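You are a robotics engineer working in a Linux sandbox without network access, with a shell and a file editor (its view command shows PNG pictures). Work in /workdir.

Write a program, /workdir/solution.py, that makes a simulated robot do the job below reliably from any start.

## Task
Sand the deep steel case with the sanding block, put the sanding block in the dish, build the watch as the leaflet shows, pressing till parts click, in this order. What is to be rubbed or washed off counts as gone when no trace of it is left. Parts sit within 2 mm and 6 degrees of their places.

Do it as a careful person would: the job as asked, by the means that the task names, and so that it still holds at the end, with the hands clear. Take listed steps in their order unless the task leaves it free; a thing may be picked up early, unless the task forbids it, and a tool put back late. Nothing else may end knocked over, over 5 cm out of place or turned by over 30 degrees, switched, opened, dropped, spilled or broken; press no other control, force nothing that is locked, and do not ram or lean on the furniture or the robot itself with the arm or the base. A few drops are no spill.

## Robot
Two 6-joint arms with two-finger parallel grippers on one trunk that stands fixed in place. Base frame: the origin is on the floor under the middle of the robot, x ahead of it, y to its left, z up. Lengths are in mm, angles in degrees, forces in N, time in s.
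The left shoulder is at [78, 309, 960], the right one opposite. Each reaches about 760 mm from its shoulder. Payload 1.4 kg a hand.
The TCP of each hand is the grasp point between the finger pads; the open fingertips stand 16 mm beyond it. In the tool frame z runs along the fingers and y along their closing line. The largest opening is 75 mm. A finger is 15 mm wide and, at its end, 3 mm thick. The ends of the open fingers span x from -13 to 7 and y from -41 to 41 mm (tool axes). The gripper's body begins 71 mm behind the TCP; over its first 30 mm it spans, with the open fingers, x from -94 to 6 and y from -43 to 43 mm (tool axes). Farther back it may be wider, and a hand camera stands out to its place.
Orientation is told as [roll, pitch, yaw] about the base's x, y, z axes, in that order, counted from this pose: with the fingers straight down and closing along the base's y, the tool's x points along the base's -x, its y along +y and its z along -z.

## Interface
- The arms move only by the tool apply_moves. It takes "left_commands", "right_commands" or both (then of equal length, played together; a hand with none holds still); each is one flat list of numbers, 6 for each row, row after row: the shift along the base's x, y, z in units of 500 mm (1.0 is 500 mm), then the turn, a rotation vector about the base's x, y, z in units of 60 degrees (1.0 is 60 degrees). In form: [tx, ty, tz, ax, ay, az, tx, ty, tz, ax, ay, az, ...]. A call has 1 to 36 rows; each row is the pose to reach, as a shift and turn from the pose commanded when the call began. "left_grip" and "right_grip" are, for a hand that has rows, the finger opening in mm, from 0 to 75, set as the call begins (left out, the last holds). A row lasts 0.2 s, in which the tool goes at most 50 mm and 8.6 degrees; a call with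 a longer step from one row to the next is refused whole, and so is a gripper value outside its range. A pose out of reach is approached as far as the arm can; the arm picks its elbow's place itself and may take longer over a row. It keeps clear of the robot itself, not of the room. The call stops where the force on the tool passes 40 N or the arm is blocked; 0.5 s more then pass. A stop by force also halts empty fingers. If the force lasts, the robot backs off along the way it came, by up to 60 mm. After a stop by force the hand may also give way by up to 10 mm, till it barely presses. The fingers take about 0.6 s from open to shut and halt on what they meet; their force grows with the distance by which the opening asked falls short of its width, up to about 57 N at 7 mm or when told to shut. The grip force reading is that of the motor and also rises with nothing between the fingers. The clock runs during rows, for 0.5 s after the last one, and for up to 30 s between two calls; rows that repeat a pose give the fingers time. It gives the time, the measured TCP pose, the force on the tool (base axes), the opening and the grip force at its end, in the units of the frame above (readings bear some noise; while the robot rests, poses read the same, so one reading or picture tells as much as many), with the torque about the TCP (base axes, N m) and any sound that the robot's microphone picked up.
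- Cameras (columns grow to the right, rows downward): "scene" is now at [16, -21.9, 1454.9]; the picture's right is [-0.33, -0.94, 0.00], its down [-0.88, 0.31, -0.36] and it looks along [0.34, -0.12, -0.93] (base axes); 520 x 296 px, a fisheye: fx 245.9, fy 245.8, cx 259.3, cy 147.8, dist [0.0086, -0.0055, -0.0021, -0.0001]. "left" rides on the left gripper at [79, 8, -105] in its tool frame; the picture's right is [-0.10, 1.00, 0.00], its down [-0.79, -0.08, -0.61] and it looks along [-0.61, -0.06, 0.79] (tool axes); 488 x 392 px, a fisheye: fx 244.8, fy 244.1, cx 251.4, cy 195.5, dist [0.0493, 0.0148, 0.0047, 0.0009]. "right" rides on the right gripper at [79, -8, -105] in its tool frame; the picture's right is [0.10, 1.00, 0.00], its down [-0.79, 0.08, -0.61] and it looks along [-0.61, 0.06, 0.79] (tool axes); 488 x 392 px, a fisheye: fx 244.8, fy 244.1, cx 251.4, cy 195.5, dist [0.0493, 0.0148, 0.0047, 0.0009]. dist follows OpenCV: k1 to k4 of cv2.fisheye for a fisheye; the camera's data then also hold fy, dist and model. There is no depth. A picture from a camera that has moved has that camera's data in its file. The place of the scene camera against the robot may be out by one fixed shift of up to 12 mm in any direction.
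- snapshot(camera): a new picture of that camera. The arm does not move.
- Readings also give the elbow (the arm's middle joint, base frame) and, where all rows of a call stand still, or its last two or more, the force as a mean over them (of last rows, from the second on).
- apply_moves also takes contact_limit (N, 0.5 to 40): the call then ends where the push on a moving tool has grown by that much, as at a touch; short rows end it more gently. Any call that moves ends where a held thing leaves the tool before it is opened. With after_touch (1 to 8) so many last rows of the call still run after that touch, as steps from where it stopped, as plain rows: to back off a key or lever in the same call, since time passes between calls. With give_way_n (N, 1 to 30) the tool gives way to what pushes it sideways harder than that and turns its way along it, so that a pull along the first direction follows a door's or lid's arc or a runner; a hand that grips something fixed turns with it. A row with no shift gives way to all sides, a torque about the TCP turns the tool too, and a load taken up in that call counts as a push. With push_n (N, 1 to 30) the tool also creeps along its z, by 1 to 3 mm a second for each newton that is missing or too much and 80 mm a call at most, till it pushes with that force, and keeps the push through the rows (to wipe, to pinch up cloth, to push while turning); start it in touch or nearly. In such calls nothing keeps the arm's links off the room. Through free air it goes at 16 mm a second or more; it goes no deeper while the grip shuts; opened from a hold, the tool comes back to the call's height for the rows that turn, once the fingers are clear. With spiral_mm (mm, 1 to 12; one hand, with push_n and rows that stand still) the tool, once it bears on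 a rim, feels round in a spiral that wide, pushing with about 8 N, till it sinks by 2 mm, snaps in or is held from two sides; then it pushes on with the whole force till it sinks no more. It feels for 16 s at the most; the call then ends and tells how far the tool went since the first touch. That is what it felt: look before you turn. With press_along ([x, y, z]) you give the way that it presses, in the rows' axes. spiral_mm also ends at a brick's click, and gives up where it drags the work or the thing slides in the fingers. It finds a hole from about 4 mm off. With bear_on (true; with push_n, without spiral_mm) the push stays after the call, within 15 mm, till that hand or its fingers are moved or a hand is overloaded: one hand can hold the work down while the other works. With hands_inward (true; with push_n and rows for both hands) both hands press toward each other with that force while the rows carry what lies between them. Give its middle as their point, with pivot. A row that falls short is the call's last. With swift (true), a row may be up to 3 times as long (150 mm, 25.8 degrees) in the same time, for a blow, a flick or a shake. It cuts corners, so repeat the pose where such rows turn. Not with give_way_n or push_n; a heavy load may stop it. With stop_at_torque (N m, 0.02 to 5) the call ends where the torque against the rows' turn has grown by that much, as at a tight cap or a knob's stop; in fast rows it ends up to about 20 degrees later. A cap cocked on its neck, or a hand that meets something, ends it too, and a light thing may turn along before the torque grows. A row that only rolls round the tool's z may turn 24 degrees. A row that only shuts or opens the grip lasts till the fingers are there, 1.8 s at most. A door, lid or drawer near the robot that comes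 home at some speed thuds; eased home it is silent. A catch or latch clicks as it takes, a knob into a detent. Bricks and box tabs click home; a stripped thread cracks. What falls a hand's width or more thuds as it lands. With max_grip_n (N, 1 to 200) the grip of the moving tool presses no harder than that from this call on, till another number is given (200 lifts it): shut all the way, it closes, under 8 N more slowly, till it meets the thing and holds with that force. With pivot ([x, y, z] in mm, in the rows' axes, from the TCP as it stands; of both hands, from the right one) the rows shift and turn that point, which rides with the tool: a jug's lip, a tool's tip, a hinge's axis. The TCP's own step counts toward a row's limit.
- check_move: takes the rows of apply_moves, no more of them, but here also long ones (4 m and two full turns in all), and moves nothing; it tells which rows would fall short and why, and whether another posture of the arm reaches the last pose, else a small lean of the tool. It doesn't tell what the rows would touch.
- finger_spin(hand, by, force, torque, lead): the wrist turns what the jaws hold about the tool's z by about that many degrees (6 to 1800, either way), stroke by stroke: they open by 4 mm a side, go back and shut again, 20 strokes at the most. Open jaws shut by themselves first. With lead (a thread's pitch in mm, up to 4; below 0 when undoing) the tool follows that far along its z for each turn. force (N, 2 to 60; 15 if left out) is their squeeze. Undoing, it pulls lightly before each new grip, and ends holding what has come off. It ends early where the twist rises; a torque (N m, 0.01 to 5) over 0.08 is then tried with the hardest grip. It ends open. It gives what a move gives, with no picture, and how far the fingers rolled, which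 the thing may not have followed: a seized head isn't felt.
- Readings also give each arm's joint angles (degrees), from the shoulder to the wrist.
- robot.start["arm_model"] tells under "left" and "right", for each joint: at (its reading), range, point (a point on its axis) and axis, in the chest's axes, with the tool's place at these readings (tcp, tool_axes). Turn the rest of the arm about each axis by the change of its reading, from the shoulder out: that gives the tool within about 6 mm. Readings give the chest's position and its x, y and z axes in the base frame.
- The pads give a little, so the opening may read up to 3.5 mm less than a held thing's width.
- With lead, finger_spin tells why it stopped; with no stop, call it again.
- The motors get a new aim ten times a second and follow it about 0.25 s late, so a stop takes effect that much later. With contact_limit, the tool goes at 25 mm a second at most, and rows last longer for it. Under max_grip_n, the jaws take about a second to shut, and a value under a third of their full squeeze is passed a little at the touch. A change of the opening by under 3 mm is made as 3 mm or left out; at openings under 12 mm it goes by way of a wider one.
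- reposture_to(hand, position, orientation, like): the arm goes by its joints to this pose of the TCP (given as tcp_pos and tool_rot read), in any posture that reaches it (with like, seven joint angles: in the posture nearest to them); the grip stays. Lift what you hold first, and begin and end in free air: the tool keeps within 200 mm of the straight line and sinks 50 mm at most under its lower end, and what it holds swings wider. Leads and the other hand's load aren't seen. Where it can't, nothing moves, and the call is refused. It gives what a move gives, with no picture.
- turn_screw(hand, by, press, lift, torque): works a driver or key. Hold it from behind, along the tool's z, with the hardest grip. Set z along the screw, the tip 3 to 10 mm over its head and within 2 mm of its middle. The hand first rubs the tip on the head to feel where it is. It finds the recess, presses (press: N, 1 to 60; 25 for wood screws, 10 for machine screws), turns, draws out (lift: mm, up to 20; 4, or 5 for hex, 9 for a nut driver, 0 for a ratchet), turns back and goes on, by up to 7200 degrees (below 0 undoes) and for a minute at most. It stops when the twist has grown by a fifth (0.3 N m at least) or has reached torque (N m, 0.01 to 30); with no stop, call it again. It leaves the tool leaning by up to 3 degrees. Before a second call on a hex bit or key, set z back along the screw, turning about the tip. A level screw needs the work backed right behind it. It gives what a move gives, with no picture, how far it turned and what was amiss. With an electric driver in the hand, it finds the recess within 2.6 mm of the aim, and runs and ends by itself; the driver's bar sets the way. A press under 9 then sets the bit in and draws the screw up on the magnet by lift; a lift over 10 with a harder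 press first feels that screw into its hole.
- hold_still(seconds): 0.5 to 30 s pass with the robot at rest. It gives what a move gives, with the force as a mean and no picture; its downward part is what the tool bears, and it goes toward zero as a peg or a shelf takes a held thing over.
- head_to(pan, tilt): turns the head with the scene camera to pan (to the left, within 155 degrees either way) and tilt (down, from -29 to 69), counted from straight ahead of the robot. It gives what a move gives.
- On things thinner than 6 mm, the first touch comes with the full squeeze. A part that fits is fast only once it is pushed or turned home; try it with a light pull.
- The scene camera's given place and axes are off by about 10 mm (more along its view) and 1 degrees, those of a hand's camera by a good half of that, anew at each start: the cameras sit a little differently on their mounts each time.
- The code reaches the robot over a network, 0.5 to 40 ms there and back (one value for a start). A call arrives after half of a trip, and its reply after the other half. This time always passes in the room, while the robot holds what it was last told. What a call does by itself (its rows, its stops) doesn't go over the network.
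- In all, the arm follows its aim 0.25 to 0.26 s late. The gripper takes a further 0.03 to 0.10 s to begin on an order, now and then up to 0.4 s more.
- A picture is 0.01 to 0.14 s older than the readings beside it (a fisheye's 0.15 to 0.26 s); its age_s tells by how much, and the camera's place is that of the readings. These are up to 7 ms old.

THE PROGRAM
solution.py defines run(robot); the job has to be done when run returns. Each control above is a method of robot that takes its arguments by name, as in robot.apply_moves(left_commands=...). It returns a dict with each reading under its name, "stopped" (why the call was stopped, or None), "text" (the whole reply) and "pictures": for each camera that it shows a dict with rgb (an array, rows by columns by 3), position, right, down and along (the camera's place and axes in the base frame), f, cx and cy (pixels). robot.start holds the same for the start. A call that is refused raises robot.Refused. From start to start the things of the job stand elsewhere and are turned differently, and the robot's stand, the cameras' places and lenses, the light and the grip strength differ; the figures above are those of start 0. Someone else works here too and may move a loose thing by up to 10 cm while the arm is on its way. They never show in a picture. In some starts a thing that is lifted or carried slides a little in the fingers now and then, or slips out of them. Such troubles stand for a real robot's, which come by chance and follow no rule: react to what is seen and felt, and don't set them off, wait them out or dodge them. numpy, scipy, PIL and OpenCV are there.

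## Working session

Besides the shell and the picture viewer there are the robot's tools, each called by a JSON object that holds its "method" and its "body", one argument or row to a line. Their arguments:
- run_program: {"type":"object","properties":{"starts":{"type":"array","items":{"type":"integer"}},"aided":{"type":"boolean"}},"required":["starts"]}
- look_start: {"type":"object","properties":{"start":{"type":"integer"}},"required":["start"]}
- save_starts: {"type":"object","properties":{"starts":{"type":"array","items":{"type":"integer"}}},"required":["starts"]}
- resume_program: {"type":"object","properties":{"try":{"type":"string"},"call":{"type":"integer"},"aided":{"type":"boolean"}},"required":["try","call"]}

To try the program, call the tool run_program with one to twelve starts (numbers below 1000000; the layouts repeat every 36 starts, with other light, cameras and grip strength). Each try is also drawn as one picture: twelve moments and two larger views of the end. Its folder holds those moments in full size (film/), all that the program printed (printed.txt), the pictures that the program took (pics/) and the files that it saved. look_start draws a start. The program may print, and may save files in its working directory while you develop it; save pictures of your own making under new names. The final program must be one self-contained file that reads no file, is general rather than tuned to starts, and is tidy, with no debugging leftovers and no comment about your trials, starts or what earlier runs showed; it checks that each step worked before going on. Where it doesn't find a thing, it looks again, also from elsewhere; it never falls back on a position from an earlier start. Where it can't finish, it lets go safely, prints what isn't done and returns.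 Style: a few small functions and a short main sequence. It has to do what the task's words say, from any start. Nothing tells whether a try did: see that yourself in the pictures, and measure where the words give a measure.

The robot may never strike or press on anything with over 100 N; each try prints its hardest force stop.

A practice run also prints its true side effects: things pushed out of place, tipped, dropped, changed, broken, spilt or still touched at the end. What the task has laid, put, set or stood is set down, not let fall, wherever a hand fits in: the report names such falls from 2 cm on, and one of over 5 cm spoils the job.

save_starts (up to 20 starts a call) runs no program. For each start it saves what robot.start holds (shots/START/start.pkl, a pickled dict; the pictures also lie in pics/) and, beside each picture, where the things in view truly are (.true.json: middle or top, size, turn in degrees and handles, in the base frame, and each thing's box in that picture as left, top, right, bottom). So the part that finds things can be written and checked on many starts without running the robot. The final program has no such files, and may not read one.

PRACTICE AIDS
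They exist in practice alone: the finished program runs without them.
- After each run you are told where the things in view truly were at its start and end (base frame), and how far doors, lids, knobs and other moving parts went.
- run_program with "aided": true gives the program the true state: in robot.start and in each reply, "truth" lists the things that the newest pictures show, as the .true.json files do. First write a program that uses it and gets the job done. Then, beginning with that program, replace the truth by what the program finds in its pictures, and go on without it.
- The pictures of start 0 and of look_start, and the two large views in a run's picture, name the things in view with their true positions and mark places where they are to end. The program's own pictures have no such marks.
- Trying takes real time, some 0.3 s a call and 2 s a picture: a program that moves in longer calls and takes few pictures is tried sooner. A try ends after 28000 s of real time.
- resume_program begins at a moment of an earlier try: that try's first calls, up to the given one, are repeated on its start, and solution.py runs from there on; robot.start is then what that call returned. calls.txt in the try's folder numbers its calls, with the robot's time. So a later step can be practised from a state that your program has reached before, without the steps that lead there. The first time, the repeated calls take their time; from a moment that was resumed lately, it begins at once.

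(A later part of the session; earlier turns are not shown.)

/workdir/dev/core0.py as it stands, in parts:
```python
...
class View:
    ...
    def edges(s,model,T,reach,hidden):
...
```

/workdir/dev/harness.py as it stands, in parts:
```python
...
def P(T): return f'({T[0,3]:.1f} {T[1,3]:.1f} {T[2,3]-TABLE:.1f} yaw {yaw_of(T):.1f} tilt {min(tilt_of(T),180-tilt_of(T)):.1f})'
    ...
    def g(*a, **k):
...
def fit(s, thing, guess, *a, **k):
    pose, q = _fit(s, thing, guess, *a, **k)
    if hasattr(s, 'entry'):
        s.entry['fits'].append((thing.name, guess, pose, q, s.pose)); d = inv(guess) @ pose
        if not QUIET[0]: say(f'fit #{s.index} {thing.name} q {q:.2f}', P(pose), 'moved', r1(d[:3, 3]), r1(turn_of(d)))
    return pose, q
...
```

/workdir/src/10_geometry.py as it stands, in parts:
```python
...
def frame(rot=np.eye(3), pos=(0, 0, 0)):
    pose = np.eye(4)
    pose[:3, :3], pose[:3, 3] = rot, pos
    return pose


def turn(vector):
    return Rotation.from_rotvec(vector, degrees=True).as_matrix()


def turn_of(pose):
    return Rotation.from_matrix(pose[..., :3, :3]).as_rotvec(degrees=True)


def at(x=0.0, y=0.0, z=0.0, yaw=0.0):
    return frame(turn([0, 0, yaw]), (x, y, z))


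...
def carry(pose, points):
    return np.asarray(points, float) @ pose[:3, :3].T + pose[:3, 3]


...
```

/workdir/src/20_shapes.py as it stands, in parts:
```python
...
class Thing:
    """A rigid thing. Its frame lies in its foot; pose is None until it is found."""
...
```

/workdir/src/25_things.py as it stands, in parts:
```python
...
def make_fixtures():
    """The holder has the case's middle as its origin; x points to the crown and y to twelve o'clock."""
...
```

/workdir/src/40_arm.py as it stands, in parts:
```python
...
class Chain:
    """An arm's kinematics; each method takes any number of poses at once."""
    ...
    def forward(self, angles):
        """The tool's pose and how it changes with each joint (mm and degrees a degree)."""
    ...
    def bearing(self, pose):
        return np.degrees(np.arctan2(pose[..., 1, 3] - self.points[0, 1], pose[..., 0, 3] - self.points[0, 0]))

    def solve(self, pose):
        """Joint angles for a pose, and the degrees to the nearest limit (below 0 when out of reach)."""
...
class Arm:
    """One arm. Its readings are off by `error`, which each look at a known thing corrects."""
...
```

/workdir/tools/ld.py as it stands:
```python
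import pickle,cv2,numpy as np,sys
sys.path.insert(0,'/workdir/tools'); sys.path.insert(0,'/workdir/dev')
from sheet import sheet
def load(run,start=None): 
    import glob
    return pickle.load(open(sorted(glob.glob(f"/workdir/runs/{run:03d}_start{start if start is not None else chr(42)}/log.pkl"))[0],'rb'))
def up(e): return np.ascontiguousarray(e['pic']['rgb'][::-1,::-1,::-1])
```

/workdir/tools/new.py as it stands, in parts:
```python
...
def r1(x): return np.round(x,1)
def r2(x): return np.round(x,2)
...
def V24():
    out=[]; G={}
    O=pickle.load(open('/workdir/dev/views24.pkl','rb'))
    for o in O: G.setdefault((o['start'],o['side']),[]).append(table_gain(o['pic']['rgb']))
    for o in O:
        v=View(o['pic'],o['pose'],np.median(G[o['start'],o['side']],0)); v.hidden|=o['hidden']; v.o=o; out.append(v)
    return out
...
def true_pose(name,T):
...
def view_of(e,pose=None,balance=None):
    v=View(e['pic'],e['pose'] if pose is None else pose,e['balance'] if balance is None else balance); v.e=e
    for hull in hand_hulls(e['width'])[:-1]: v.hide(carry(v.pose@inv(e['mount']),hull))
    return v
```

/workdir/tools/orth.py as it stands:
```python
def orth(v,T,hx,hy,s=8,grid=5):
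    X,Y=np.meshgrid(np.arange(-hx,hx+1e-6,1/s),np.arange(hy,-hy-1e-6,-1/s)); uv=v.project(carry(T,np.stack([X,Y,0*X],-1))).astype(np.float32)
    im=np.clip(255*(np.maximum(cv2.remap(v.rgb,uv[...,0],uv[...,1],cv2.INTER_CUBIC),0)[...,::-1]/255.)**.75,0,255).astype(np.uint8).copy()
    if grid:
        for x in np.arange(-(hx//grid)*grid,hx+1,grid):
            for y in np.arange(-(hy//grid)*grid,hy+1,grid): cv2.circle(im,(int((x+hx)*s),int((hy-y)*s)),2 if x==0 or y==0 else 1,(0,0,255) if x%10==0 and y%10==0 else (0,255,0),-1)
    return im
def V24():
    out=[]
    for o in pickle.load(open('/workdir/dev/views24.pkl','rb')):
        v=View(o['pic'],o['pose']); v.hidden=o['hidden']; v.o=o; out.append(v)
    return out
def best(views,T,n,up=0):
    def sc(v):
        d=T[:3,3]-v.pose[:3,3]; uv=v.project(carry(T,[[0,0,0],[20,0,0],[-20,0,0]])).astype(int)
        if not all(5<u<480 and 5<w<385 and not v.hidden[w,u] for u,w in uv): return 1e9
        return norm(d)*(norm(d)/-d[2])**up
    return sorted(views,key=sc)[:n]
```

```bash
cd /workdir; cat > dev/s2.py <<'E'
exec(open('/workdir/tools/new.py').read())
S=pickle.load(open('dev/survey15.pkl','rb'))
holder,case,board,rest,dish,_=make_fixtures()
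class R: start=pickle.load(open('/workdir/shots/0/start.pkl','rb'))
CH={s:Chain(R.start['arm_model'][s],np.array(R.start['chest position'])) for s in ('left','right')}
def scene(T):
    rows=[]; H=true_pose('holder',T)
    for t in (holder,board,rest,dish):
        p=true_pose(t.name,T)
        if p is None: continue
        if t is not holder: p[2,3]=740
        p=inv(H)@p; e=t.edges.copy(); e[:,:3]=carry(p,e[:,:3])
        for k in (3,6,9,12): e[:,k:k+3]=e[:,k:k+3]@p[:3,:3].T
        rows.append(e)
    return Thing('scene',holder.solids,rows[1:]),H
for e in S:
    sc,H=scene(e['T']); v=view_of(e); case.pose=true_pose('case',e['T'])
    cam=v.pose; G=inv(cam)
    best=max((v.fit(sc,H@at(dx,dy),(15,15,10,2,2,3),(14,10,6,4,3,2,2)) for dx,dy in ((0,0),(12,0),(-12,0),(0,12),(0,-12))),key=lambda f:f[1])
    e['pose']=H@inv(best[0])@v.pose; e['q']=best[1]
    tool=e['pose']@inv(e['mount']); c=CH[e['side']]
    e['dq']=c.solve(tool)[0]-c.solve(e['read'])[0]
    if e['n']<42: print(e['n'],e['side'][0],r2(best[1]),'dp',r1(tool[:3,3]-e['read'][:3,3]),'rot',r1(turn_of(tool@inv(e['read']))),'tool',r1(turn_of(inv(e['read'])@tool)),'dq',r1(e['dq']))
pickle.dump(S,open('dev/survey15b.pkl','wb'))
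E
python3 dev/s2.py
```

```text
36 l 0.67 dp [  7.5   4.9 -13.7] rot [ 1.1 -2.8 -3.5] tool [-1.7 -2.9  3.3] dq [ 0.5 -0.3  2.7 -5.1  1.8 -2.8]
36 l 0.81 dp [12.1  4.9 -9.2] rot [ 2.  -2.5 -3.6] tool [-1.5 -2.5  3.9] dq [ 0.2  0.5  1.4 -4.3  1.6 -3.7]
36 l 0.84 dp [13.2  0.5 -9.7] rot [ 0.9 -2.7 -3.3] tool [-0.5 -2.7  3.4] dq [ 0.   0.8  0.7 -3.7  1.7 -3.5]
36 l 0.64 dp [15.7 -2.8 -7.2] rot [-0.2 -0.9 -3.6] tool [-0.5 -0.9  3.5] dq [-0.4  3.3 -3.5 -0.3  1.  -3.8]
36 r 0.89 dp [2.5 0.  0.3] rot [-0.6 -3.3 -1.8] tool [ 0.3 -3.3  1.9] dq [ 0.1 -2.5  1.7 -2.5  0.7  2. ]
36 r 0.88 dp [-0.4  1.3  3.4] rot [-0.  -3.1 -1.8] tool [ 0.3 -3.1  1.8] dq [ 0.2 -3.1  3.4 -3.4  0.6  2. ]
36 r 0.9 dp [-0.8  4.8  2.5] rot [ 0.7 -2.9 -2. ] tool [-0.4 -2.9  2.1] dq [ 0.9 -2.9  4.  -3.8  1.2  2.7]
36 r 0.77 dp [ 0.9  4.2 -1.4] rot [ 0.5 -3.3 -1.7] tool [-0.8 -3.3  1.6] dq [ 0.9 -2.3  2.6 -3.4  1.3  2.8]
37 l 0.77 dp [ 3.5 -0.3  0.7] rot [-2.7 -1.7 -1.1] tool [ 2.4 -1.7  1.6] dq [-1.1 -1.   0.4 -1.3 -2.1 -2.6]
37 l 0.72 dp [ 0.  -0.6  1.6] rot [-2.1 -1.6 -1.8] tool [ 2.3 -1.6  1.5] dq [-0.7 -1.6  1.9 -2.  -2.3 -2.2]
37 l 0.78 dp [1.5 0.9 1.1] rot [-2.2 -0.1 -1.5] tool [ 2.3 -0.   1.2] dq [-0.9 -1.   1.4 -1.6 -2.1 -2.1]
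37 l 0.85 dp [ 0.3 -1.3  2. ] rot [-2.3 -0.7 -0.8] tool [ 2.1 -0.7  1.2] dq [-0.4 -1.4  1.3 -1.7 -1.3 -1.3]
37 r 0.93 dp [ 0.4  2.1 -0.5] rot [ 1.3 -3.2 -0.5] tool [-1.4 -3.2  0.3] dq [-0.3 -2.9  2.4 -2.8 -1.   0.1]
37 r 0.84 dp [-1.1  1.6  4. ] rot [ 1.3 -2.7  0.2] tool [-1.3 -2.7 -0.1] dq [-0.2 -3.   3.1 -2.9 -1.1 -0.3]
37 r 0.84 dp [-0.1  5.6  1.9] rot [ 1.3 -1.  -0.3] tool [-1.2 -1.1  0.5] dq [ 0.4 -1.1  1.3 -1.8 -0.5  0.8]
37 r 0.87 dp [-1.8  5.9 -0. ] rot [ 1.9 -1.9 -0.4] tool [-2.  -1.9  0.1] dq [ 0.7 -2.1  2.4 -3.1 -0.5  1. ]
38 l 0.99 dp [3.1 4.1 5.3] rot [2.  3.1 3.4] tool [-1.4  3.1 -3.7] dq [-0.8  3.2 -3.9  3.9  1.2  2.9]
38 l 0.89 dp [ 0.4  1.3 -0.5] rot [0.7 3.7 3.5] tool [-1.1  3.7 -3.4] dq [-0.3  3.7 -4.9  5.   0.7  3.2]
38 l 0.91 dp [ 1.9  9.2 -1.6] rot [2.3 2.5 3.8] tool [-2.8  2.5 -3.4] dq [-1.   3.2 -4.7  5.1  1.   2.6]
38 l 0.96 dp [6.2 9.5 2. ] rot [4.  1.6 3.5] tool [-3.4  1.6 -4.1] dq [-1.4  2.6 -3.5  4.3  1.9  2.5]
38 r 0.94 dp [3.  0.4 0.8] rot [ 2.1 -0.8 -1.1] tool [-2.2 -0.8  0.7] dq [-1.3 -0.3 -0.1 -0.5 -1.9 -0.5]
38 r 0.87 dp [-1.7  0.9  1.9] rot [ 2.  -0.6 -0.4] tool [-1.9 -0.6  0.6] dq [-0.7 -1.2  1.2 -0.8 -2.  -0.1]
38 r 0.9 dp [-2.1 -1.4  1.8] rot [ 1.6  0.6 -0.7] tool [-1.5  0.6  0.9] dq [-0.7 -1.   1.4 -0.6 -1.6  0.2]
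38 r 0.98 dp [ 0.8 -0.5  1.5] rot [ 1.4  0.5 -1.2] tool [-1.5  0.5  0.9] dq [-0.9 -0.5  0.6 -0.4 -1.4  0.1]
39 l 0.91 dp [3.5 1.6 5.7] rot [-0.7  1.1  0.8] tool [ 0.8  1.1 -0.7] dq [-1.   1.3 -2.5  2.2 -0.7 -0.3]
39 l 0.88 dp [0.2 0.7 2.7] rot [-0.9  1.6  0.3] tool [ 0.8  1.6 -0.4] dq [-0.6  1.5 -2.6  2.6 -1.  -0.1]
39 l 0.89 dp [1.2 5.4 1.1] rot [0.3 1.7 0.5] tool [-0.4  1.7 -0.5] dq [-0.9  1.5 -2.6  2.7 -0.6 -0.4]
39 l 0.28 dp [3.8 4.1 2.2] rot [0.8 1.1 0.8] tool [-0.6  1.1 -0.9] dq [-1.   1.2 -1.8  2.   0.  -0.2]
39 r 0.89 dp [ 3.7 -3.1  4.3] rot [-4.2  0.9  0.7] tool [ 4.3  0.9 -0. ] dq [ 1.7  1.7 -2.6  2.2  3.9  1.6]
39 r 0.85 dp [ 0.9 -0.1  1.3] rot [-3.7  1.6 -0.1] tool [ 3.7  1.6 -0.4] dq [ 1.5  2.1 -3.1  3.   3.7  1.2]
39 r 0.91 dp [ 3.1 -4.1  0.1] rot [-4.5 -0.2 -0.3] tool [ 4.5 -0.2 -0.3] dq [ 0.9  2.7 -4.5  3.9  4.1  0.8]
39 r 0.58 dp [ 9.5 -5.5  0.9] rot [-4.5 -0.8  0.7] tool [ 4.6 -0.8  0.1] dq [ 0.3  2.9 -4.5  3.6  4.1  0.2]
40 l 0.51 dp [-6.8 -8.7 -5.8] rot [ 0.  -3.  -3.5] tool [-0.6 -3.   3.4] dq [ 2.9 -3.6  4.4 -3.8  0.5 -0.5]
40 l 0.75 dp [-0.6  1.7  4.6] rot [-0.2  0.5 -5.5] tool [1.  0.5 5.4] dq [-0.   0.2 -1.3  1.5 -1.  -5.5]
40 l 0.83 dp [0.8 3.7 2.4] rot [ 0.4  1.  -5.2] tool [0.3 1.  5.2] dq [-0.3  1.2 -2.4  2.  -0.8 -5.4]
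40 l 0.92 dp [3.  3.3 3.5] rot [-1.2  0.7 -4.9] tool [0.3 0.7 5. ] dq [-0.5  0.9 -1.8  1.4 -0.6 -5.5]
40 r 0.91 dp [ 5.  -6.2  4.6] rot [-3.4  0.9  4.5] tool [ 4.1  0.9 -3.9] dq [ 1.5  1.9 -2.8  2.2  3.7 -2.4]
40 r 0.31 dp [27.5 -1.2  2. ] rot [-4.2  1.4  3.5] tool [ 3.6  1.5 -4.1] dq [  1.4   8.2 -12.3   5.8   3.7  -2.6]
40 r 0.89 dp [ 3.1 -5.2  2.6] rot [-5.  -0.4  3.3] tool [ 4.5 -0.4 -4. ] dq [ 1.1  2.8 -5.1  4.3  4.3 -2.7]
40 r 0.87 dp [ 7.4 -7.6  2.2] rot [-4.2 -1.5  4.5] tool [ 4.9 -1.5 -3.7] dq [ 0.9  2.1 -3.7  3.1  4.7 -2.9]
41 l 0.86 dp [1.9 0.2 4.5] rot [-1.7  1.5  0. ] tool [1.7 1.5 0.2] dq [-1.   1.4 -2.2  2.1 -1.6 -1.3]
41 l 0.78 dp [1.6 0.7 0.4] rot [-1.4  2.4 -1. ] tool [1.6 2.4 0.8] dq [-0.8  2.6 -3.6  3.3 -1.8 -1.6]
41 l 0.79 dp [ 1.2  5.9 -0.5] rot [-0.3  2.5 -0.7] tool [0.4 2.5 0.7] dq [-1.3  2.  -3.   3.  -1.7 -1.9]
41 l 0.93 dp [2.9 4.  2.4] rot [-0.2  1.9 -0.1] tool [0.2 1.9 0.1] dq [-1.3  1.3 -1.8  2.1 -1.1 -1.6]
41 r 0.77 dp [ 3.3 -4.3  4.2] rot [-1.1  2.4  0.9] tool [ 1.2  2.4 -0.7] dq [-0.2  2.7 -3.3  3.1  1.1 -0.9]
41 r 0.74 dp [ 0.9 -1.3 -2. ] rot [-0.6  3.1  0.9] tool [ 0.5  3.1 -1. ] dq [ 0.   3.3 -4.1  3.9  0.3 -1. ]
41 r 0.79 dp [-0.3 -8.1  0. ] rot [-2.6  1.9  0.6] tool [ 2.5  1.9 -0.9] dq [-0.4  2.4 -3.9  4.3  1.2 -1.1]
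41 r 0.88 dp [ 5.5 -9.8  2.1] rot [-2.8  1.5  1. ] tool [ 2.9  1.5 -0.5] dq [-1.   2.5 -3.5  4.   1.7 -1.7]
```

```bash
cd /workdir; cat > dev/s3.py <<'E'
exec(open('/workdir/tools/new.py').read())
from scipy.optimize import least_squares
class R: start=pickle.load(open('/workdir/shots/0/start.pkl','rb'))
CH={s:Chain(R.start['arm_model'][s],np.array(R.start['chest position'])) for s in ('left','right')}
O=pickle.load(open('/workdir/dev/views24.pkl','rb')); print(O[0].keys())
G={}
for o in O: G.setdefault(('v',o['run'],o['start'],o['side']),[]).append(o)
for e in pickle.load(open('dev/survey15b.pkl','rb')):
    if e['q']>.7: G.setdefault(('s',15,e['n'],e['side']),[]).append(e)
def F(v): return frame(turn(v[3:]),v[:3])
for key,E in G.items():
    if len(E)<4: continue
    c=CH[key[3]]; read=np.array([e['read'] for e in E]); q=c.solve(read)[0]
    mount=E[0].get('mount')
    if mount is None:
        mount=Arm(type('R',(),{'start':pickle.load(open('/workdir/shots/24/start.pkl','rb'))}),key[3]).mount if key[2]==24 else load(key[1],key[2])[0]['mount']
    tool=np.array([e['pose']@inv(mount) for e in E]); far=at(0,0,30 if key[0]=='v' else 200)
    mid=frame(np.eye(3),read[:,:3,3].mean(0))
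    def res(P): return np.c_[(P@far)[:,:3,3]-(tool@far)[:,:3,3],turn_of(P@inv(tool))]
    def plane(x):
        B=np.array([at(yaw=b) for b in c.bearing(read)]); P=read.copy(); P[:,:3,:3]=B[:,:3,:3]@turn(x[:3])@np.swapaxes(B[:,:3,:3],1,2)@read[:,:3,:3]; return at(*x[3:6])@P
    models={'world':(6,lambda x:mid@F(x)@inv(mid)@read),'joints':(6,lambda x:c.forward(q+x)[0]),'joints+shift':(9,lambda x:at(*x[6:])@c.forward(q+x[:6])[0]),'tool':(9,lambda x:at(*x[6:])@read@F(x)),'plane':(6,plane)}
    s=''
    for name,(n,f) in models.items():
        x=least_squares(lambda x:np.r_[(res(f(x))*[1,1,1,3,3,3]).ravel(),x*.1],np.zeros(n),loss='soft_l1').x; r=res(f(x))
        s+=f' | {name} {np.sqrt((r[:,:3]**2).mean()):.1f}mm {np.sqrt((r[:,3:]**2).mean()):.2f}'
        if name=='joints+shift': keep=x
    print(key,len(E),s,r1(keep))
E
python3 dev/s3.py
```

```text
dict_keys(['run', 'start', 'side', 'tag', 'read', 'pose', 'pic', 'hidden', 'mount', 'n'])Traceback (most recent call last):
  File "/workdir/dev/s3.py", line 25, in <module>
    x=least_squares(lambda x:np.r_[(res(f(x))*[1,1,1,3,3,3]).ravel(),x*.1],np.zeros(n),loss='soft_l1').x; r=res(f(x))
      ~~~~~~~~~~~~~^^^^^^^^^^^^^^^^^^^^^^^^^^^^^^^^^^^^^^^^^^^^^^^^^^^^^^^^^^^^^^^^^^^^^^^^^^^^^^^^^^^
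    return func(*args, **kwargs)
    vector_fun = VectorFunction(
        fun_wrapped,
    ...<6 lines>...
        workers=workers
    )
    self._update_fun()
    ~~~~~~~~~~~~~~~~^^
    self.f = self.fun_wrapped(xp_copy(self.x))
             ~~~~~~~~~~~~~~~~^^^^^^^^^^^^^^^^^
    return np.atleast_1d(self.fun(x))
                         ~~~~~~~~^^^
    return self.f(x, *self.args, **self.kwargs)
           ~~~~~~^^^^^^^^^^^^^^^^^^^^^^^^^^^^^^
  File "/workdir/dev/s3.py", line 25, in <lambda>
    x=least_squares(lambda x:np.r_[(res(f(x))*[1,1,1,3,3,3]).ravel(),x*.1],np.zeros(n),loss='soft_l1').x; r=res(f(x))
                                        ~^^^
  File "/workdir/dev/s3.py", line 22, in <lambda>
    models={'world':(6,lambda x:mid@F(x)@inv(mid)@read),'joints':(6,lambda x:c.forward(q+x)[0]),'joints+shift':(9,lambda x:at(*x[6:])@c.forward(q+x[:6])[0]),'tool':(9,lambda x:at(*x[6:])@read@F(x)),'plane':(6,plane)}
                                                                                                                                                                                                ~^^^
  File "/workdir/dev/s3.py", line 10, in F
    def F(v): return frame(turn(v[3:]),v[:3])
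                           ~~~~^^^^^^^
  File "/workdir/src/10_geometry.py", line 26, in turn
    return Rotation.from_rotvec(vector, degrees=True).as_matrix()
           ~~~~~~~~~~~~~~~~~~~~^^^^^^^^^^^^^^^^^^^^^^
  File "scipy/spatial/transform/_rotation.pyx", line 1280, in scipy.spatial.transform._rotation.Rotation.from_rotvec
ValueError: Expected `rot_vec` to have shape (3,) or (N, 3), got (6,)
```

```bash
cd /workdir; sed -i 's/def F(v): return frame(turn(v\[3:\]),v\[:3\])/def F(v): return frame(turn(v[3:6]),v[:3])/' dev/s3.py; python3 dev/s3.py
```

```text
dict_keys(['run', 'start', 'side', 'tag', 'read', 'pose', 'pic', 'hidden', 'mount', 'n'])
('v', 14, 24, 'left') 25  | world 1.2mm 0.19 | joints 0.6mm 0.14 | joints+shift 0.4mm 0.14 | tool 0.8mm 0.35 | plane 0.8mm 0.13 [ 0.2  0.1  0.4 -0.1  1.5  1.4  1.6 -0.9  2.9]
('v', 14, 60, 'left') 25  | world 1.2mm 0.17 | joints 0.7mm 0.15 | joints+shift 0.5mm 0.15 | tool 0.8mm 0.35 | plane 0.8mm 0.14 [ 0.2  0.2  0.2 -0.1  1.5  1.4  0.5 -0.6  3.6]
('v', 14, 96, 'left') 25  | world 0.9mm 0.18 | joints 0.6mm 0.12 | joints+shift 0.4mm 0.12 | tool 0.8mm 0.35 | plane 0.8mm 0.12 [ 0.2  0.   0.8 -0.5  1.2  1.2  2.3  0.3  4.1]
('v', 14, 132, 'left') 25  | world 1.3mm 0.19 | joints 0.6mm 0.15 | joints+shift 0.5mm 0.16 | tool 0.7mm 0.35 | plane 0.8mm 0.14 [ 0.2  0.2  0.4 -0.4  1.4  1.6  1.1  0.2  4. ]
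('v', 4, 24, 'left') 28  | world 1.6mm 0.45 | joints 1.2mm 0.26 | joints+shift 0.8mm 0.25 | tool 1.3mm 0.68 | plane 1.4mm 0.45 [ 0.1  0.   0.8 -0.4  1.4  1.3  2.2 -1.6  3.7]
('s', 15, 36, 'right') 4  | world 3.6mm 0.39 | joints 1.9mm 0.29 | joints+shift 1.3mm 0.26 | tool 2.1mm 0.30 | plane 1.9mm 0.37 [  0.5  -1.6  -2.8   1.6   1.    2.3  -4.1  -0.3 -18.8]
('s', 15, 37, 'left') 4  | world 2.7mm 0.52 | joints 1.5mm 0.39 | joints+shift 1.1mm 0.38 | tool 1.8mm 0.41 | plane 1.5mm 0.41 [ -0.3  -1.   -2.1   1.8  -2.   -1.7   2.5   2.3 -13.7]
('s', 15, 37, 'right') 4  | world 2.9mm 0.58 | joints 1.7mm 0.55 | joints+shift 1.0mm 0.47 | tool 2.5mm 0.52 | plane 1.6mm 0.49 [ -0.2  -0.8  -3.6   2.1  -0.9   0.1  -5.7  -0.  -17.9]
('s', 15, 38, 'left') 4  | world 6.1mm 0.90 | joints 3.2mm 0.29 | joints+shift 1.0mm 0.27 | tool 4.7mm 0.75 | plane 3.4mm 0.41 [  0.5  -0.1  -2.4   6.3   1.1   4.1  17.3   3.2 -13.2]
('s', 15, 38, 'right') 4  | world 2.9mm 0.53 | joints 2.0mm 0.25 | joints+shift 0.9mm 0.26 | tool 2.2mm 0.40 | plane 1.9mm 0.30 [ -0.2  -1.2  -4.4   5.2  -1.7   0.6   3.9  -3.1 -25.3]
('s', 15, 41, 'left') 4  | world 3.0mm 0.61 | joints 1.7mm 0.28 | joints+shift 0.8mm 0.31 | tool 2.7mm 0.49 | plane 2.1mm 0.42 [-0.6  0.3 -2.5  4.2 -1.6 -1.1  8.7  0.7 -9.7]
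('s', 15, 41, 'right') 4  | world 4.9mm 0.79 | joints 3.5mm 0.33 | joints+shift 1.1mm 0.33 | tool 4.2mm 0.68 | plane 3.0mm 0.30 [  0.9  -1.   -3.2   7.3   1.1   0.1  18.6  -1.8 -21.4]
('s', 15, 42, 'left') 4  | world 3.0mm 0.57 | joints 1.8mm 0.38 | joints+shift 1.1mm 0.42 | tool 1.6mm 0.35 | plane 1.8mm 0.48 [ -0.2  -0.7  -3.3   4.7   0.3   2.5   6.6  -1.4 -17.9]
('s', 15, 43, 'right') 4  | world 3.8mm 0.41 | joints 2.7mm 0.25 | joints+shift 1.1mm 0.28 | tool 2.4mm 0.32 | plane 2.7mm 0.30 [  0.4  -2.   -3.8   6.7   0.5   2.3  12.8  -1.2 -27.1]
('s', 15, 44, 'left') 4  | world 2.8mm 0.57 | joints 1.9mm 0.35 | joints+shift 1.1mm 0.39 | tool 2.3mm 0.47 | plane 2.0mm 0.41 [ -0.3  -0.3  -3.4   5.   -1.    0.5   8.5   1.6 -16.3]
('s', 15, 44, 'right') 4  | world 2.4mm 0.52 | joints 1.6mm 0.32 | joints+shift 0.7mm 0.29 | tool 2.0mm 0.40 | plane 1.6mm 0.33 [ -0.2  -1.   -3.7   2.8  -1.1  -1.6  -3.3   0.2 -20.2]
('s', 15, 45, 'left') 4  | world 2.9mm 1.10 | joints 1.5mm 0.36 | joints+shift 1.0mm 0.36 | tool 1.0mm 0.33 | plane 1.9mm 0.56 [  0.1  -0.8  -3.3   3.6   1.    4.    2.   -0.6 -17.8]
('s', 15, 45, 'right') 4  | world 3.7mm 0.66 | joints 1.9mm 0.29 | joints+shift 0.8mm 0.29 | tool 2.3mm 0.47 | plane 2.4mm 0.51 [  1.2  -1.4  -5.    5.    3.8   3.3   0.8   3.7 -29. ]
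('s', 15, 46, 'left') 4  | world 2.6mm 0.40 | joints 1.7mm 0.27 | joints+shift 1.2mm 0.28 | tool 1.6mm 0.29 | plane 1.8mm 0.30 [ -0.2  -0.4  -3.7   4.8  -0.4   1.2   5.4   0.4 -17.5]
('s', 15, 46, 'right') 4  | world 2.6mm 0.56 | joints 1.9mm 0.35 | joints+shift 1.0mm 0.32 | tool 2.0mm 0.42 | plane 1.8mm 0.39 [ -0.3  -0.4  -4.1   2.9  -1.2  -1.5  -4.3   0.7 -19. ]
('s', 15, 47, 'left') 4  | world 2.7mm 0.39 | joints 2.1mm 0.27 | joints+shift 1.7mm 0.29 | tool 1.8mm 0.30 | plane 2.1mm 0.30 [ -0.2  -0.5  -2.4   3.5  -0.3  -1.1   4.8  -0.5 -12.4]
('s', 15, 47, 'right') 4  | world 3.8mm 0.51 | joints 2.7mm 0.25 | joints+shift 0.8mm 0.28 | tool 3.3mm 0.41 | plane 2.3mm 0.32 [  0.2  -0.8  -4.5   7.3   1.8  -0.1  11.6   5.1 -24.8]
```

```bash
cd /workdir; cat > dev/s4.py <<'E'
exec(open('/workdir/dev/s3.py').read().split('for key,E in G.items():')[0])
D=[]
for key,E in G.items():
    if len(E)<4: continue
    c=CH[key[3]]; read=np.array([e['read'] for e in E]); q=c.solve(read)[0]; tool=np.array([e['pose']@inv(e['mount']) for e in E])
    D.append((key,c,q,c.forward(q)[1],tool,at(0,0,30 if key[0]=='v' else 200)))
def resid(d,x,g):
    key,c,q,J,tool,far=d; qq=q+x
    qq=qq+np.r_[0,g[:3],0,0]*J[:,2]/10
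    P=at(*(g[3:6] if key[0]=='s' else g[6:9]))@c.forward(qq)[0]
    return np.c_[(P@far)[:,:3,3]-(tool@far)[:,:3,3],turn_of(P@inv(tool))]
for use in ([0,0,0,1,1,1,1,1,1],[1]*9):
    f=lambda p:np.concatenate([(resid(d,p[9+6*i:15+6*i],p[:9]*use)*[1,1,1,3,3,3]).ravel() for i,d in enumerate(D)]+[p*.02])
    p=least_squares(f,np.zeros(9+6*len(D)),loss='soft_l1',max_nfev=12).x; print(r2(p[:9]))
    RR=[resid(d,p[9+6*i:15+6*i],p[:9]*use) for i,d in enumerate(D)]
    for i,d in enumerate(D):
        if i<5 or sum(use)==9: print(d[0],r1(p[9+6*i:15+6*i]),r2(np.sqrt((RR[i]**2).mean(0))))
    for s in ('left','right'): print(r1(np.mean([r for r,d in zip(RR,D) if d[0][0]=='s' and d[0][3]==s],0)))
E
time python3 dev/s4.py
```

```text
dict_keys(['run', 'start', 'side', 'tag', 'read', 'pose', 'pic', 'hidden', 'mount', 'n'])Traceback (most recent call last):
  File "/workdir/dev/s4.py", line 5, in <module>
    c=CH[key[3]]; read=np.array([e['read'] for e in E]); q=c.solve(read)[0]; tool=np.array([e['pose']@inv(e['mount']) for e in E])
                                                                                                          ~^^^^^^^^^
KeyError: 'mount'

real	0m0.856s
user	0m0.635s
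sys	0m0.141s
```

```bash
cd /workdir; sed -i "s/    if len(E)<4: continue/    if len(E)<4 or 'mount' not in E[0]: continue/; s/^    c=CH\[key\[3\]\]; read/    E=[dict(e,mount=E[0]['mount']) for e in E]; c=CH[key[3]]; read/" dev/s4.py; time python3 dev/s4.py
```

```text
dict_keys(['run', 'start', 'side', 'tag', 'read', 'pose', 'pic', 'hidden', 'mount', 'n'])
[ 0.    0.    0.    2.99  0.27 -3.92  0.83 -0.69  3.36]
('v', 14, 24, 'left') [ 0.1  0.3  0.2 -0.1  1.5  1.4] [0.33 0.65 0.37 0.13 0.18 0.09]
('v', 14, 60, 'left') [ 0.2  0.1  0.3 -0.1  1.5  1.4] [0.45 0.7  0.4  0.14 0.21 0.09]
('v', 14, 96, 'left') [ 0.   0.2  0.3 -0.2  1.2  1. ] [0.33 0.61 0.3  0.15 0.12 0.08]
('v', 14, 132, 'left') [ 0.1  0.1  0.3 -0.2  1.4  1.5] [0.48 0.57 0.39 0.17 0.18 0.12]
('s', 15, 36, 'right') [ 0.5 -2.6  1.9 -2.2  0.9  2.4] [3.04 0.76 2.5  0.26 0.35 0.12]
[[-1.7  0.5 -0.7  0.2  0.6 -0.1]
 [ 1.1  2.5 -0.6  0.4 -0.1  0.3]
 [ 1.1 -0.8  0.4 -0.  -0.1 -0. ]
 [-2.1 -1.9  1.5 -0.2  0.6 -0.1]]
[[-2.5 -0.6 -0.7 -0.2  0.6  0.1]
 [ 2.1 -1.7 -0.6 -0.2  0.2 -0.2]
 [ 2.7  0.9  0.9  0.3 -0.   0.1]
 [-1.   0.1  0.6  0.2  0.3  0.1]]
[-0.64 -0.54 -3.39  2.59 -0.19  0.67  1.66 -1.5   1.45]
('v', 14, 24, 'left') [ 0.1 -0.6  0.3  0.1  1.5  1.4] [0.43 0.58 0.41 0.13 0.1  0.09]
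('v', 14, 60, 'left') [ 0.1 -0.8  0.4  0.   1.5  1.4] [0.48 0.66 0.39 0.13 0.12 0.09]
('v', 14, 96, 'left') [-0.  -0.7  0.4 -0.1  1.2  1. ] [0.46 0.63 0.28 0.14 0.13 0.08]
('v', 14, 132, 'left') [ 0.1 -0.8  0.5 -0.1  1.4  1.5] [0.52 0.54 0.36 0.16 0.09 0.12]
('s', 15, 36, 'right') [ 0.6 -2.1  1.5 -2.   0.9  2.5] [0.74 0.76 1.7  0.21 0.8  0.11]
('s', 15, 37, 'left') [-0.4 -1.3  0.9 -1.  -1.8 -1.8] [0.21 1.01 0.84 0.43 0.47 0.2 ]
('s', 15, 37, 'right') [ 0.2 -1.9  1.5 -1.8 -0.9  0.5] [0.84 1.28 1.75 0.24 0.84 0.21]
('s', 15, 38, 'left') [-1.   1.5 -2.5  3.8  1.1  2.6] [0.96 5.07 0.69 0.52 0.35 0.15]
('s', 15, 38, 'right') [-0.5 -1.2  0.7 -0.2 -1.6  0.3] [1.32 1.38 0.71 0.32 0.31 0.13]
('s', 15, 41, 'left') [-1.   0.7 -1.5  2.2 -1.5 -1.4] [0.81 2.28 0.59 0.24 0.21 0.24]
('s', 15, 41, 'right') [-0.3  1.3 -2.2  3.1  1.  -1.1] [0.86 5.01 1.77 0.55 0.3  0.14]
('s', 15, 42, 'left') [-0.2 -0.4 -0.3  0.8  0.4  2.5] [0.72 1.92 1.09 0.32 0.26 0.11]
('s', 15, 43, 'right') [-0.3 -0.4 -0.4  1.1  0.4  1.6] [0.78 3.53 0.5  0.42 0.14 0.05]
('s', 15, 44, 'left') [-0.8  0.2 -1.1  1.6 -1.   0.1] [0.31 2.41 0.99 0.38 0.17 0.2 ]
('s', 15, 44, 'right') [ 0.  -2.   1.6 -1.7 -1.1 -1.3] [0.75 0.81 0.61 0.18 0.55 0.19]
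('s', 15, 45, 'left') [ 0.2 -1.   0.5 -0.2  1.   4.1] [0.67 0.63 1.32 0.31 0.34 0.15]
('s', 15, 45, 'right') [ 1.7 -1.5  1.2 -1.4  3.7  3.8] [0.74 1.29 1.01 0.3  0.28 0.16]
('s', 15, 46, 'left') [-0.4 -0.2 -0.6  1.1 -0.4  1. ] [0.77 1.7  1.06 0.32 0.18 0.16]
('s', 15, 46, 'right') [ 0.1 -1.7  1.3 -1.4 -1.2 -1.1] [1.16 1.2  0.85 0.19 0.48 0.21]
('s', 15, 47, 'left') [-0.3 -0.5 -0.2  0.9 -0.3 -1.2] [1.44 1.43 1.84 0.3  0.2  0.15]
('s', 15, 47, 'right') [ 0.1  0.5 -1.3  2.1  1.7 -0.1] [1.26 3.43 0.54 0.38 0.23 0.13]
[[ 0.4  0.3 -0.7  0.2 -0.  -0.1]
 [-0.6  2.7 -0.4  0.5 -0.   0.3]
 [ 0.1 -0.2  0.1  0.1  0.1 -0. ]
 [-0.9 -2.9  1.5 -0.4  0.3 -0.1]]
[[-0.3 -0.4 -0.1 -0.2  0.2  0.1]
 [ 0.3 -1.6 -0.6 -0.3  0.5 -0.2]
 [ 0.9  0.5  0.1  0.2  0.2  0.1]
 [-0.4  1.   0.9  0.3  0.2  0.1]]
real	0m36.301s
user	0m37.955s
sys	0m0.174s
```

```bash
cd /workdir; cat > dev/s5.py <<'E'
exec(open('/workdir/dev/s4.py').read().split('def resid')[0])
def resid(d,x,g):
    key,c,q,J,tool,far=d; qq=q+x[:6]+np.r_[0,g,0,0]*J[:,2]/10
    P=at(*x[6:9])@c.forward(qq)[0]
    return np.c_[(P@far)[:,:3,3]-(tool@far)[:,:3,3],turn_of(P@inv(tool))]
def solve(d,g):
    x=np.zeros(9); f=lambda x:np.r_[(resid(d,x,g)*[1,1,1,3,3,3]).ravel(),x*([.3]*6+[.06]*3)]
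    for i in range(3):
        r=f(x); J=np.array([(f(x+1e-4*e)-r)/1e-4 for e in np.eye(9)]).T; x-=np.linalg.lstsq(J,r,rcond=None)[0]
    return x,f(x)
g=least_squares(lambda g:np.concatenate([solve(d,g)[1] for d in D]),np.zeros(3),diff_step=1e-2,x_scale=1,max_nfev=6).x if 0 else None
g=np.zeros(3)
for i in range(2):
    F=lambda g:np.concatenate([solve(d,g)[1] for d in D]); r=F(g); J=np.array([(F(g+.1*e)-r)/.1 for e in np.eye(3)]).T; g-=np.linalg.lstsq(J,r,rcond=None)[0]; print(r2(g),norm(r),norm(F(g)))
for d in D:
    x,_=solve(d,g); print(d[0],r1(x),r2(np.sqrt((resid(d,x,g)**2).mean(0))))
E
time python3 dev/s5.py
```

```text
dict_keys(['run', 'start', 'side', 'tag', 'read', 'pose', 'pic', 'hidden', 'mount', 'n'])
[-1.87  1.32 -3.68] 24.9329657483302 19.25399697112056
[-1.76  1.15 -3.89] 19.25399697112056 19.23427363804346
('v', 14, 24, 'left') [ 0.3 -2.1  1.5  0.3  1.5  1.6  4.4 -0.5 -1.3] [0.36 0.52 0.38 0.13 0.09 0.09]
('v', 14, 60, 'left') [ 0.4 -2.1  1.4  0.2  1.5  1.6  3.5 -0.2 -0.6] [0.46 0.6  0.38 0.13 0.09 0.09]
('v', 14, 96, 'left') [ 0.4 -2.2  1.9 -0.2  1.2  1.4  5.3  0.7  0. ] [0.42 0.57 0.28 0.14 0.15 0.08]
('v', 14, 132, 'left') [ 0.5 -2.1  1.6 -0.1  1.4  1.9  4.3  0.8 -0.1] [0.47 0.42 0.34 0.16 0.09 0.12]
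('s', 15, 36, 'right') [ 0.5 -2.4  1.4 -2.   1.   2.4 -3.7 -0.5 -1.2] [0.6  0.65 1.22 0.27 0.31 0.13]
('s', 15, 37, 'left') [-0.2 -2.3  1.9 -1.3 -1.9 -1.5  3.1  2.1  0.7] [0.51 0.65 0.82 0.35 0.37 0.2 ]
('s', 15, 37, 'right') [-0.  -2.1  0.5 -1.2 -0.8  0.2 -5.1 -0.3 -3.2] [0.09 0.49 1.17 0.33 0.35 0.21]
('s', 15, 38, 'left') [ 0.6 -1.5  1.8  3.   1.2  4.2 19.4  2.8  1.9] [0.78 0.65 0.71 0.29 0.25 0.15]
('s', 15, 38, 'right') [-0.1 -2.5  0.2  1.5 -1.7  0.7  5.  -3.7 -8.3] [0.38 0.43 0.8  0.27 0.27 0.12]
('s', 15, 41, 'left') [-0.4 -1.   1.5  1.1 -1.5 -0.9 10.2  0.8  4.3] [0.45 0.37 0.85 0.19 0.2  0.24]
('s', 15, 41, 'right') [ 1.1 -2.2  1.5  3.5  1.   0.3 20.6 -2.3 -4. ] [0.69 0.77 1.23 0.36 0.3  0.14]
('s', 15, 42, 'left') [-0.  -2.1  1.3  0.9  0.4  2.7  7.5 -0.9 -1.1] [0.59 0.77 1.34 0.31 0.26 0.12]
('s', 15, 43, 'right') [ 0.5 -3.1  1.   2.7  0.4  2.4 13.8 -1.9 -8.7] [0.55 0.67 0.76 0.32 0.3  0.05]
('s', 15, 44, 'left') [-0.2 -1.6  1.1  1.3 -1.   0.7  9.4  2.   0.3] [0.35 0.61 1.28 0.31 0.24 0.2 ]
('s', 15, 44, 'right') [-0.1 -2.4  0.6 -0.6 -1.1 -1.4 -2.  -0.2 -5.2] [0.24 0.33 0.4  0.23 0.28 0.2 ]
('s', 15, 45, 'left') [ 0.2 -2.   1.   0.2  1.1  4.1  3.  -0.4 -1.9] [0.66 0.47 1.32 0.31 0.3  0.15]
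('s', 15, 45, 'right') [  1.3  -2.7  -0.2   1.1   3.8   3.4   1.7   3.1 -11.3] [0.18 0.53 0.86 0.29 0.17 0.17]
('s', 15, 46, 'left') [-0.1 -1.6  0.8  1.1 -0.4  1.3  6.9  0.7 -0.5] [0.79 0.6  1.23 0.29 0.25 0.16]
('s', 15, 46, 'right') [-0.3 -1.9 -0.1 -0.1 -1.1 -1.5 -3.4  1.3 -5.6] [0.72 0.37 0.45 0.25 0.2  0.22]
('s', 15, 47, 'left') [-0.2 -1.9  1.5  0.7 -0.2 -1.1  6.5 -1.7 -0. ] [1.15 0.63 1.89 0.35 0.22 0.17]
('s', 15, 47, 'right') [ 0.3 -2.1  0.3  3.4  1.8  0.1 13.   4.7 -7.2] [0.41 0.57 0.48 0.2  0.27 0.14]
real	0m3.528s
user	0m3.644s
sys	0m0.084s
```

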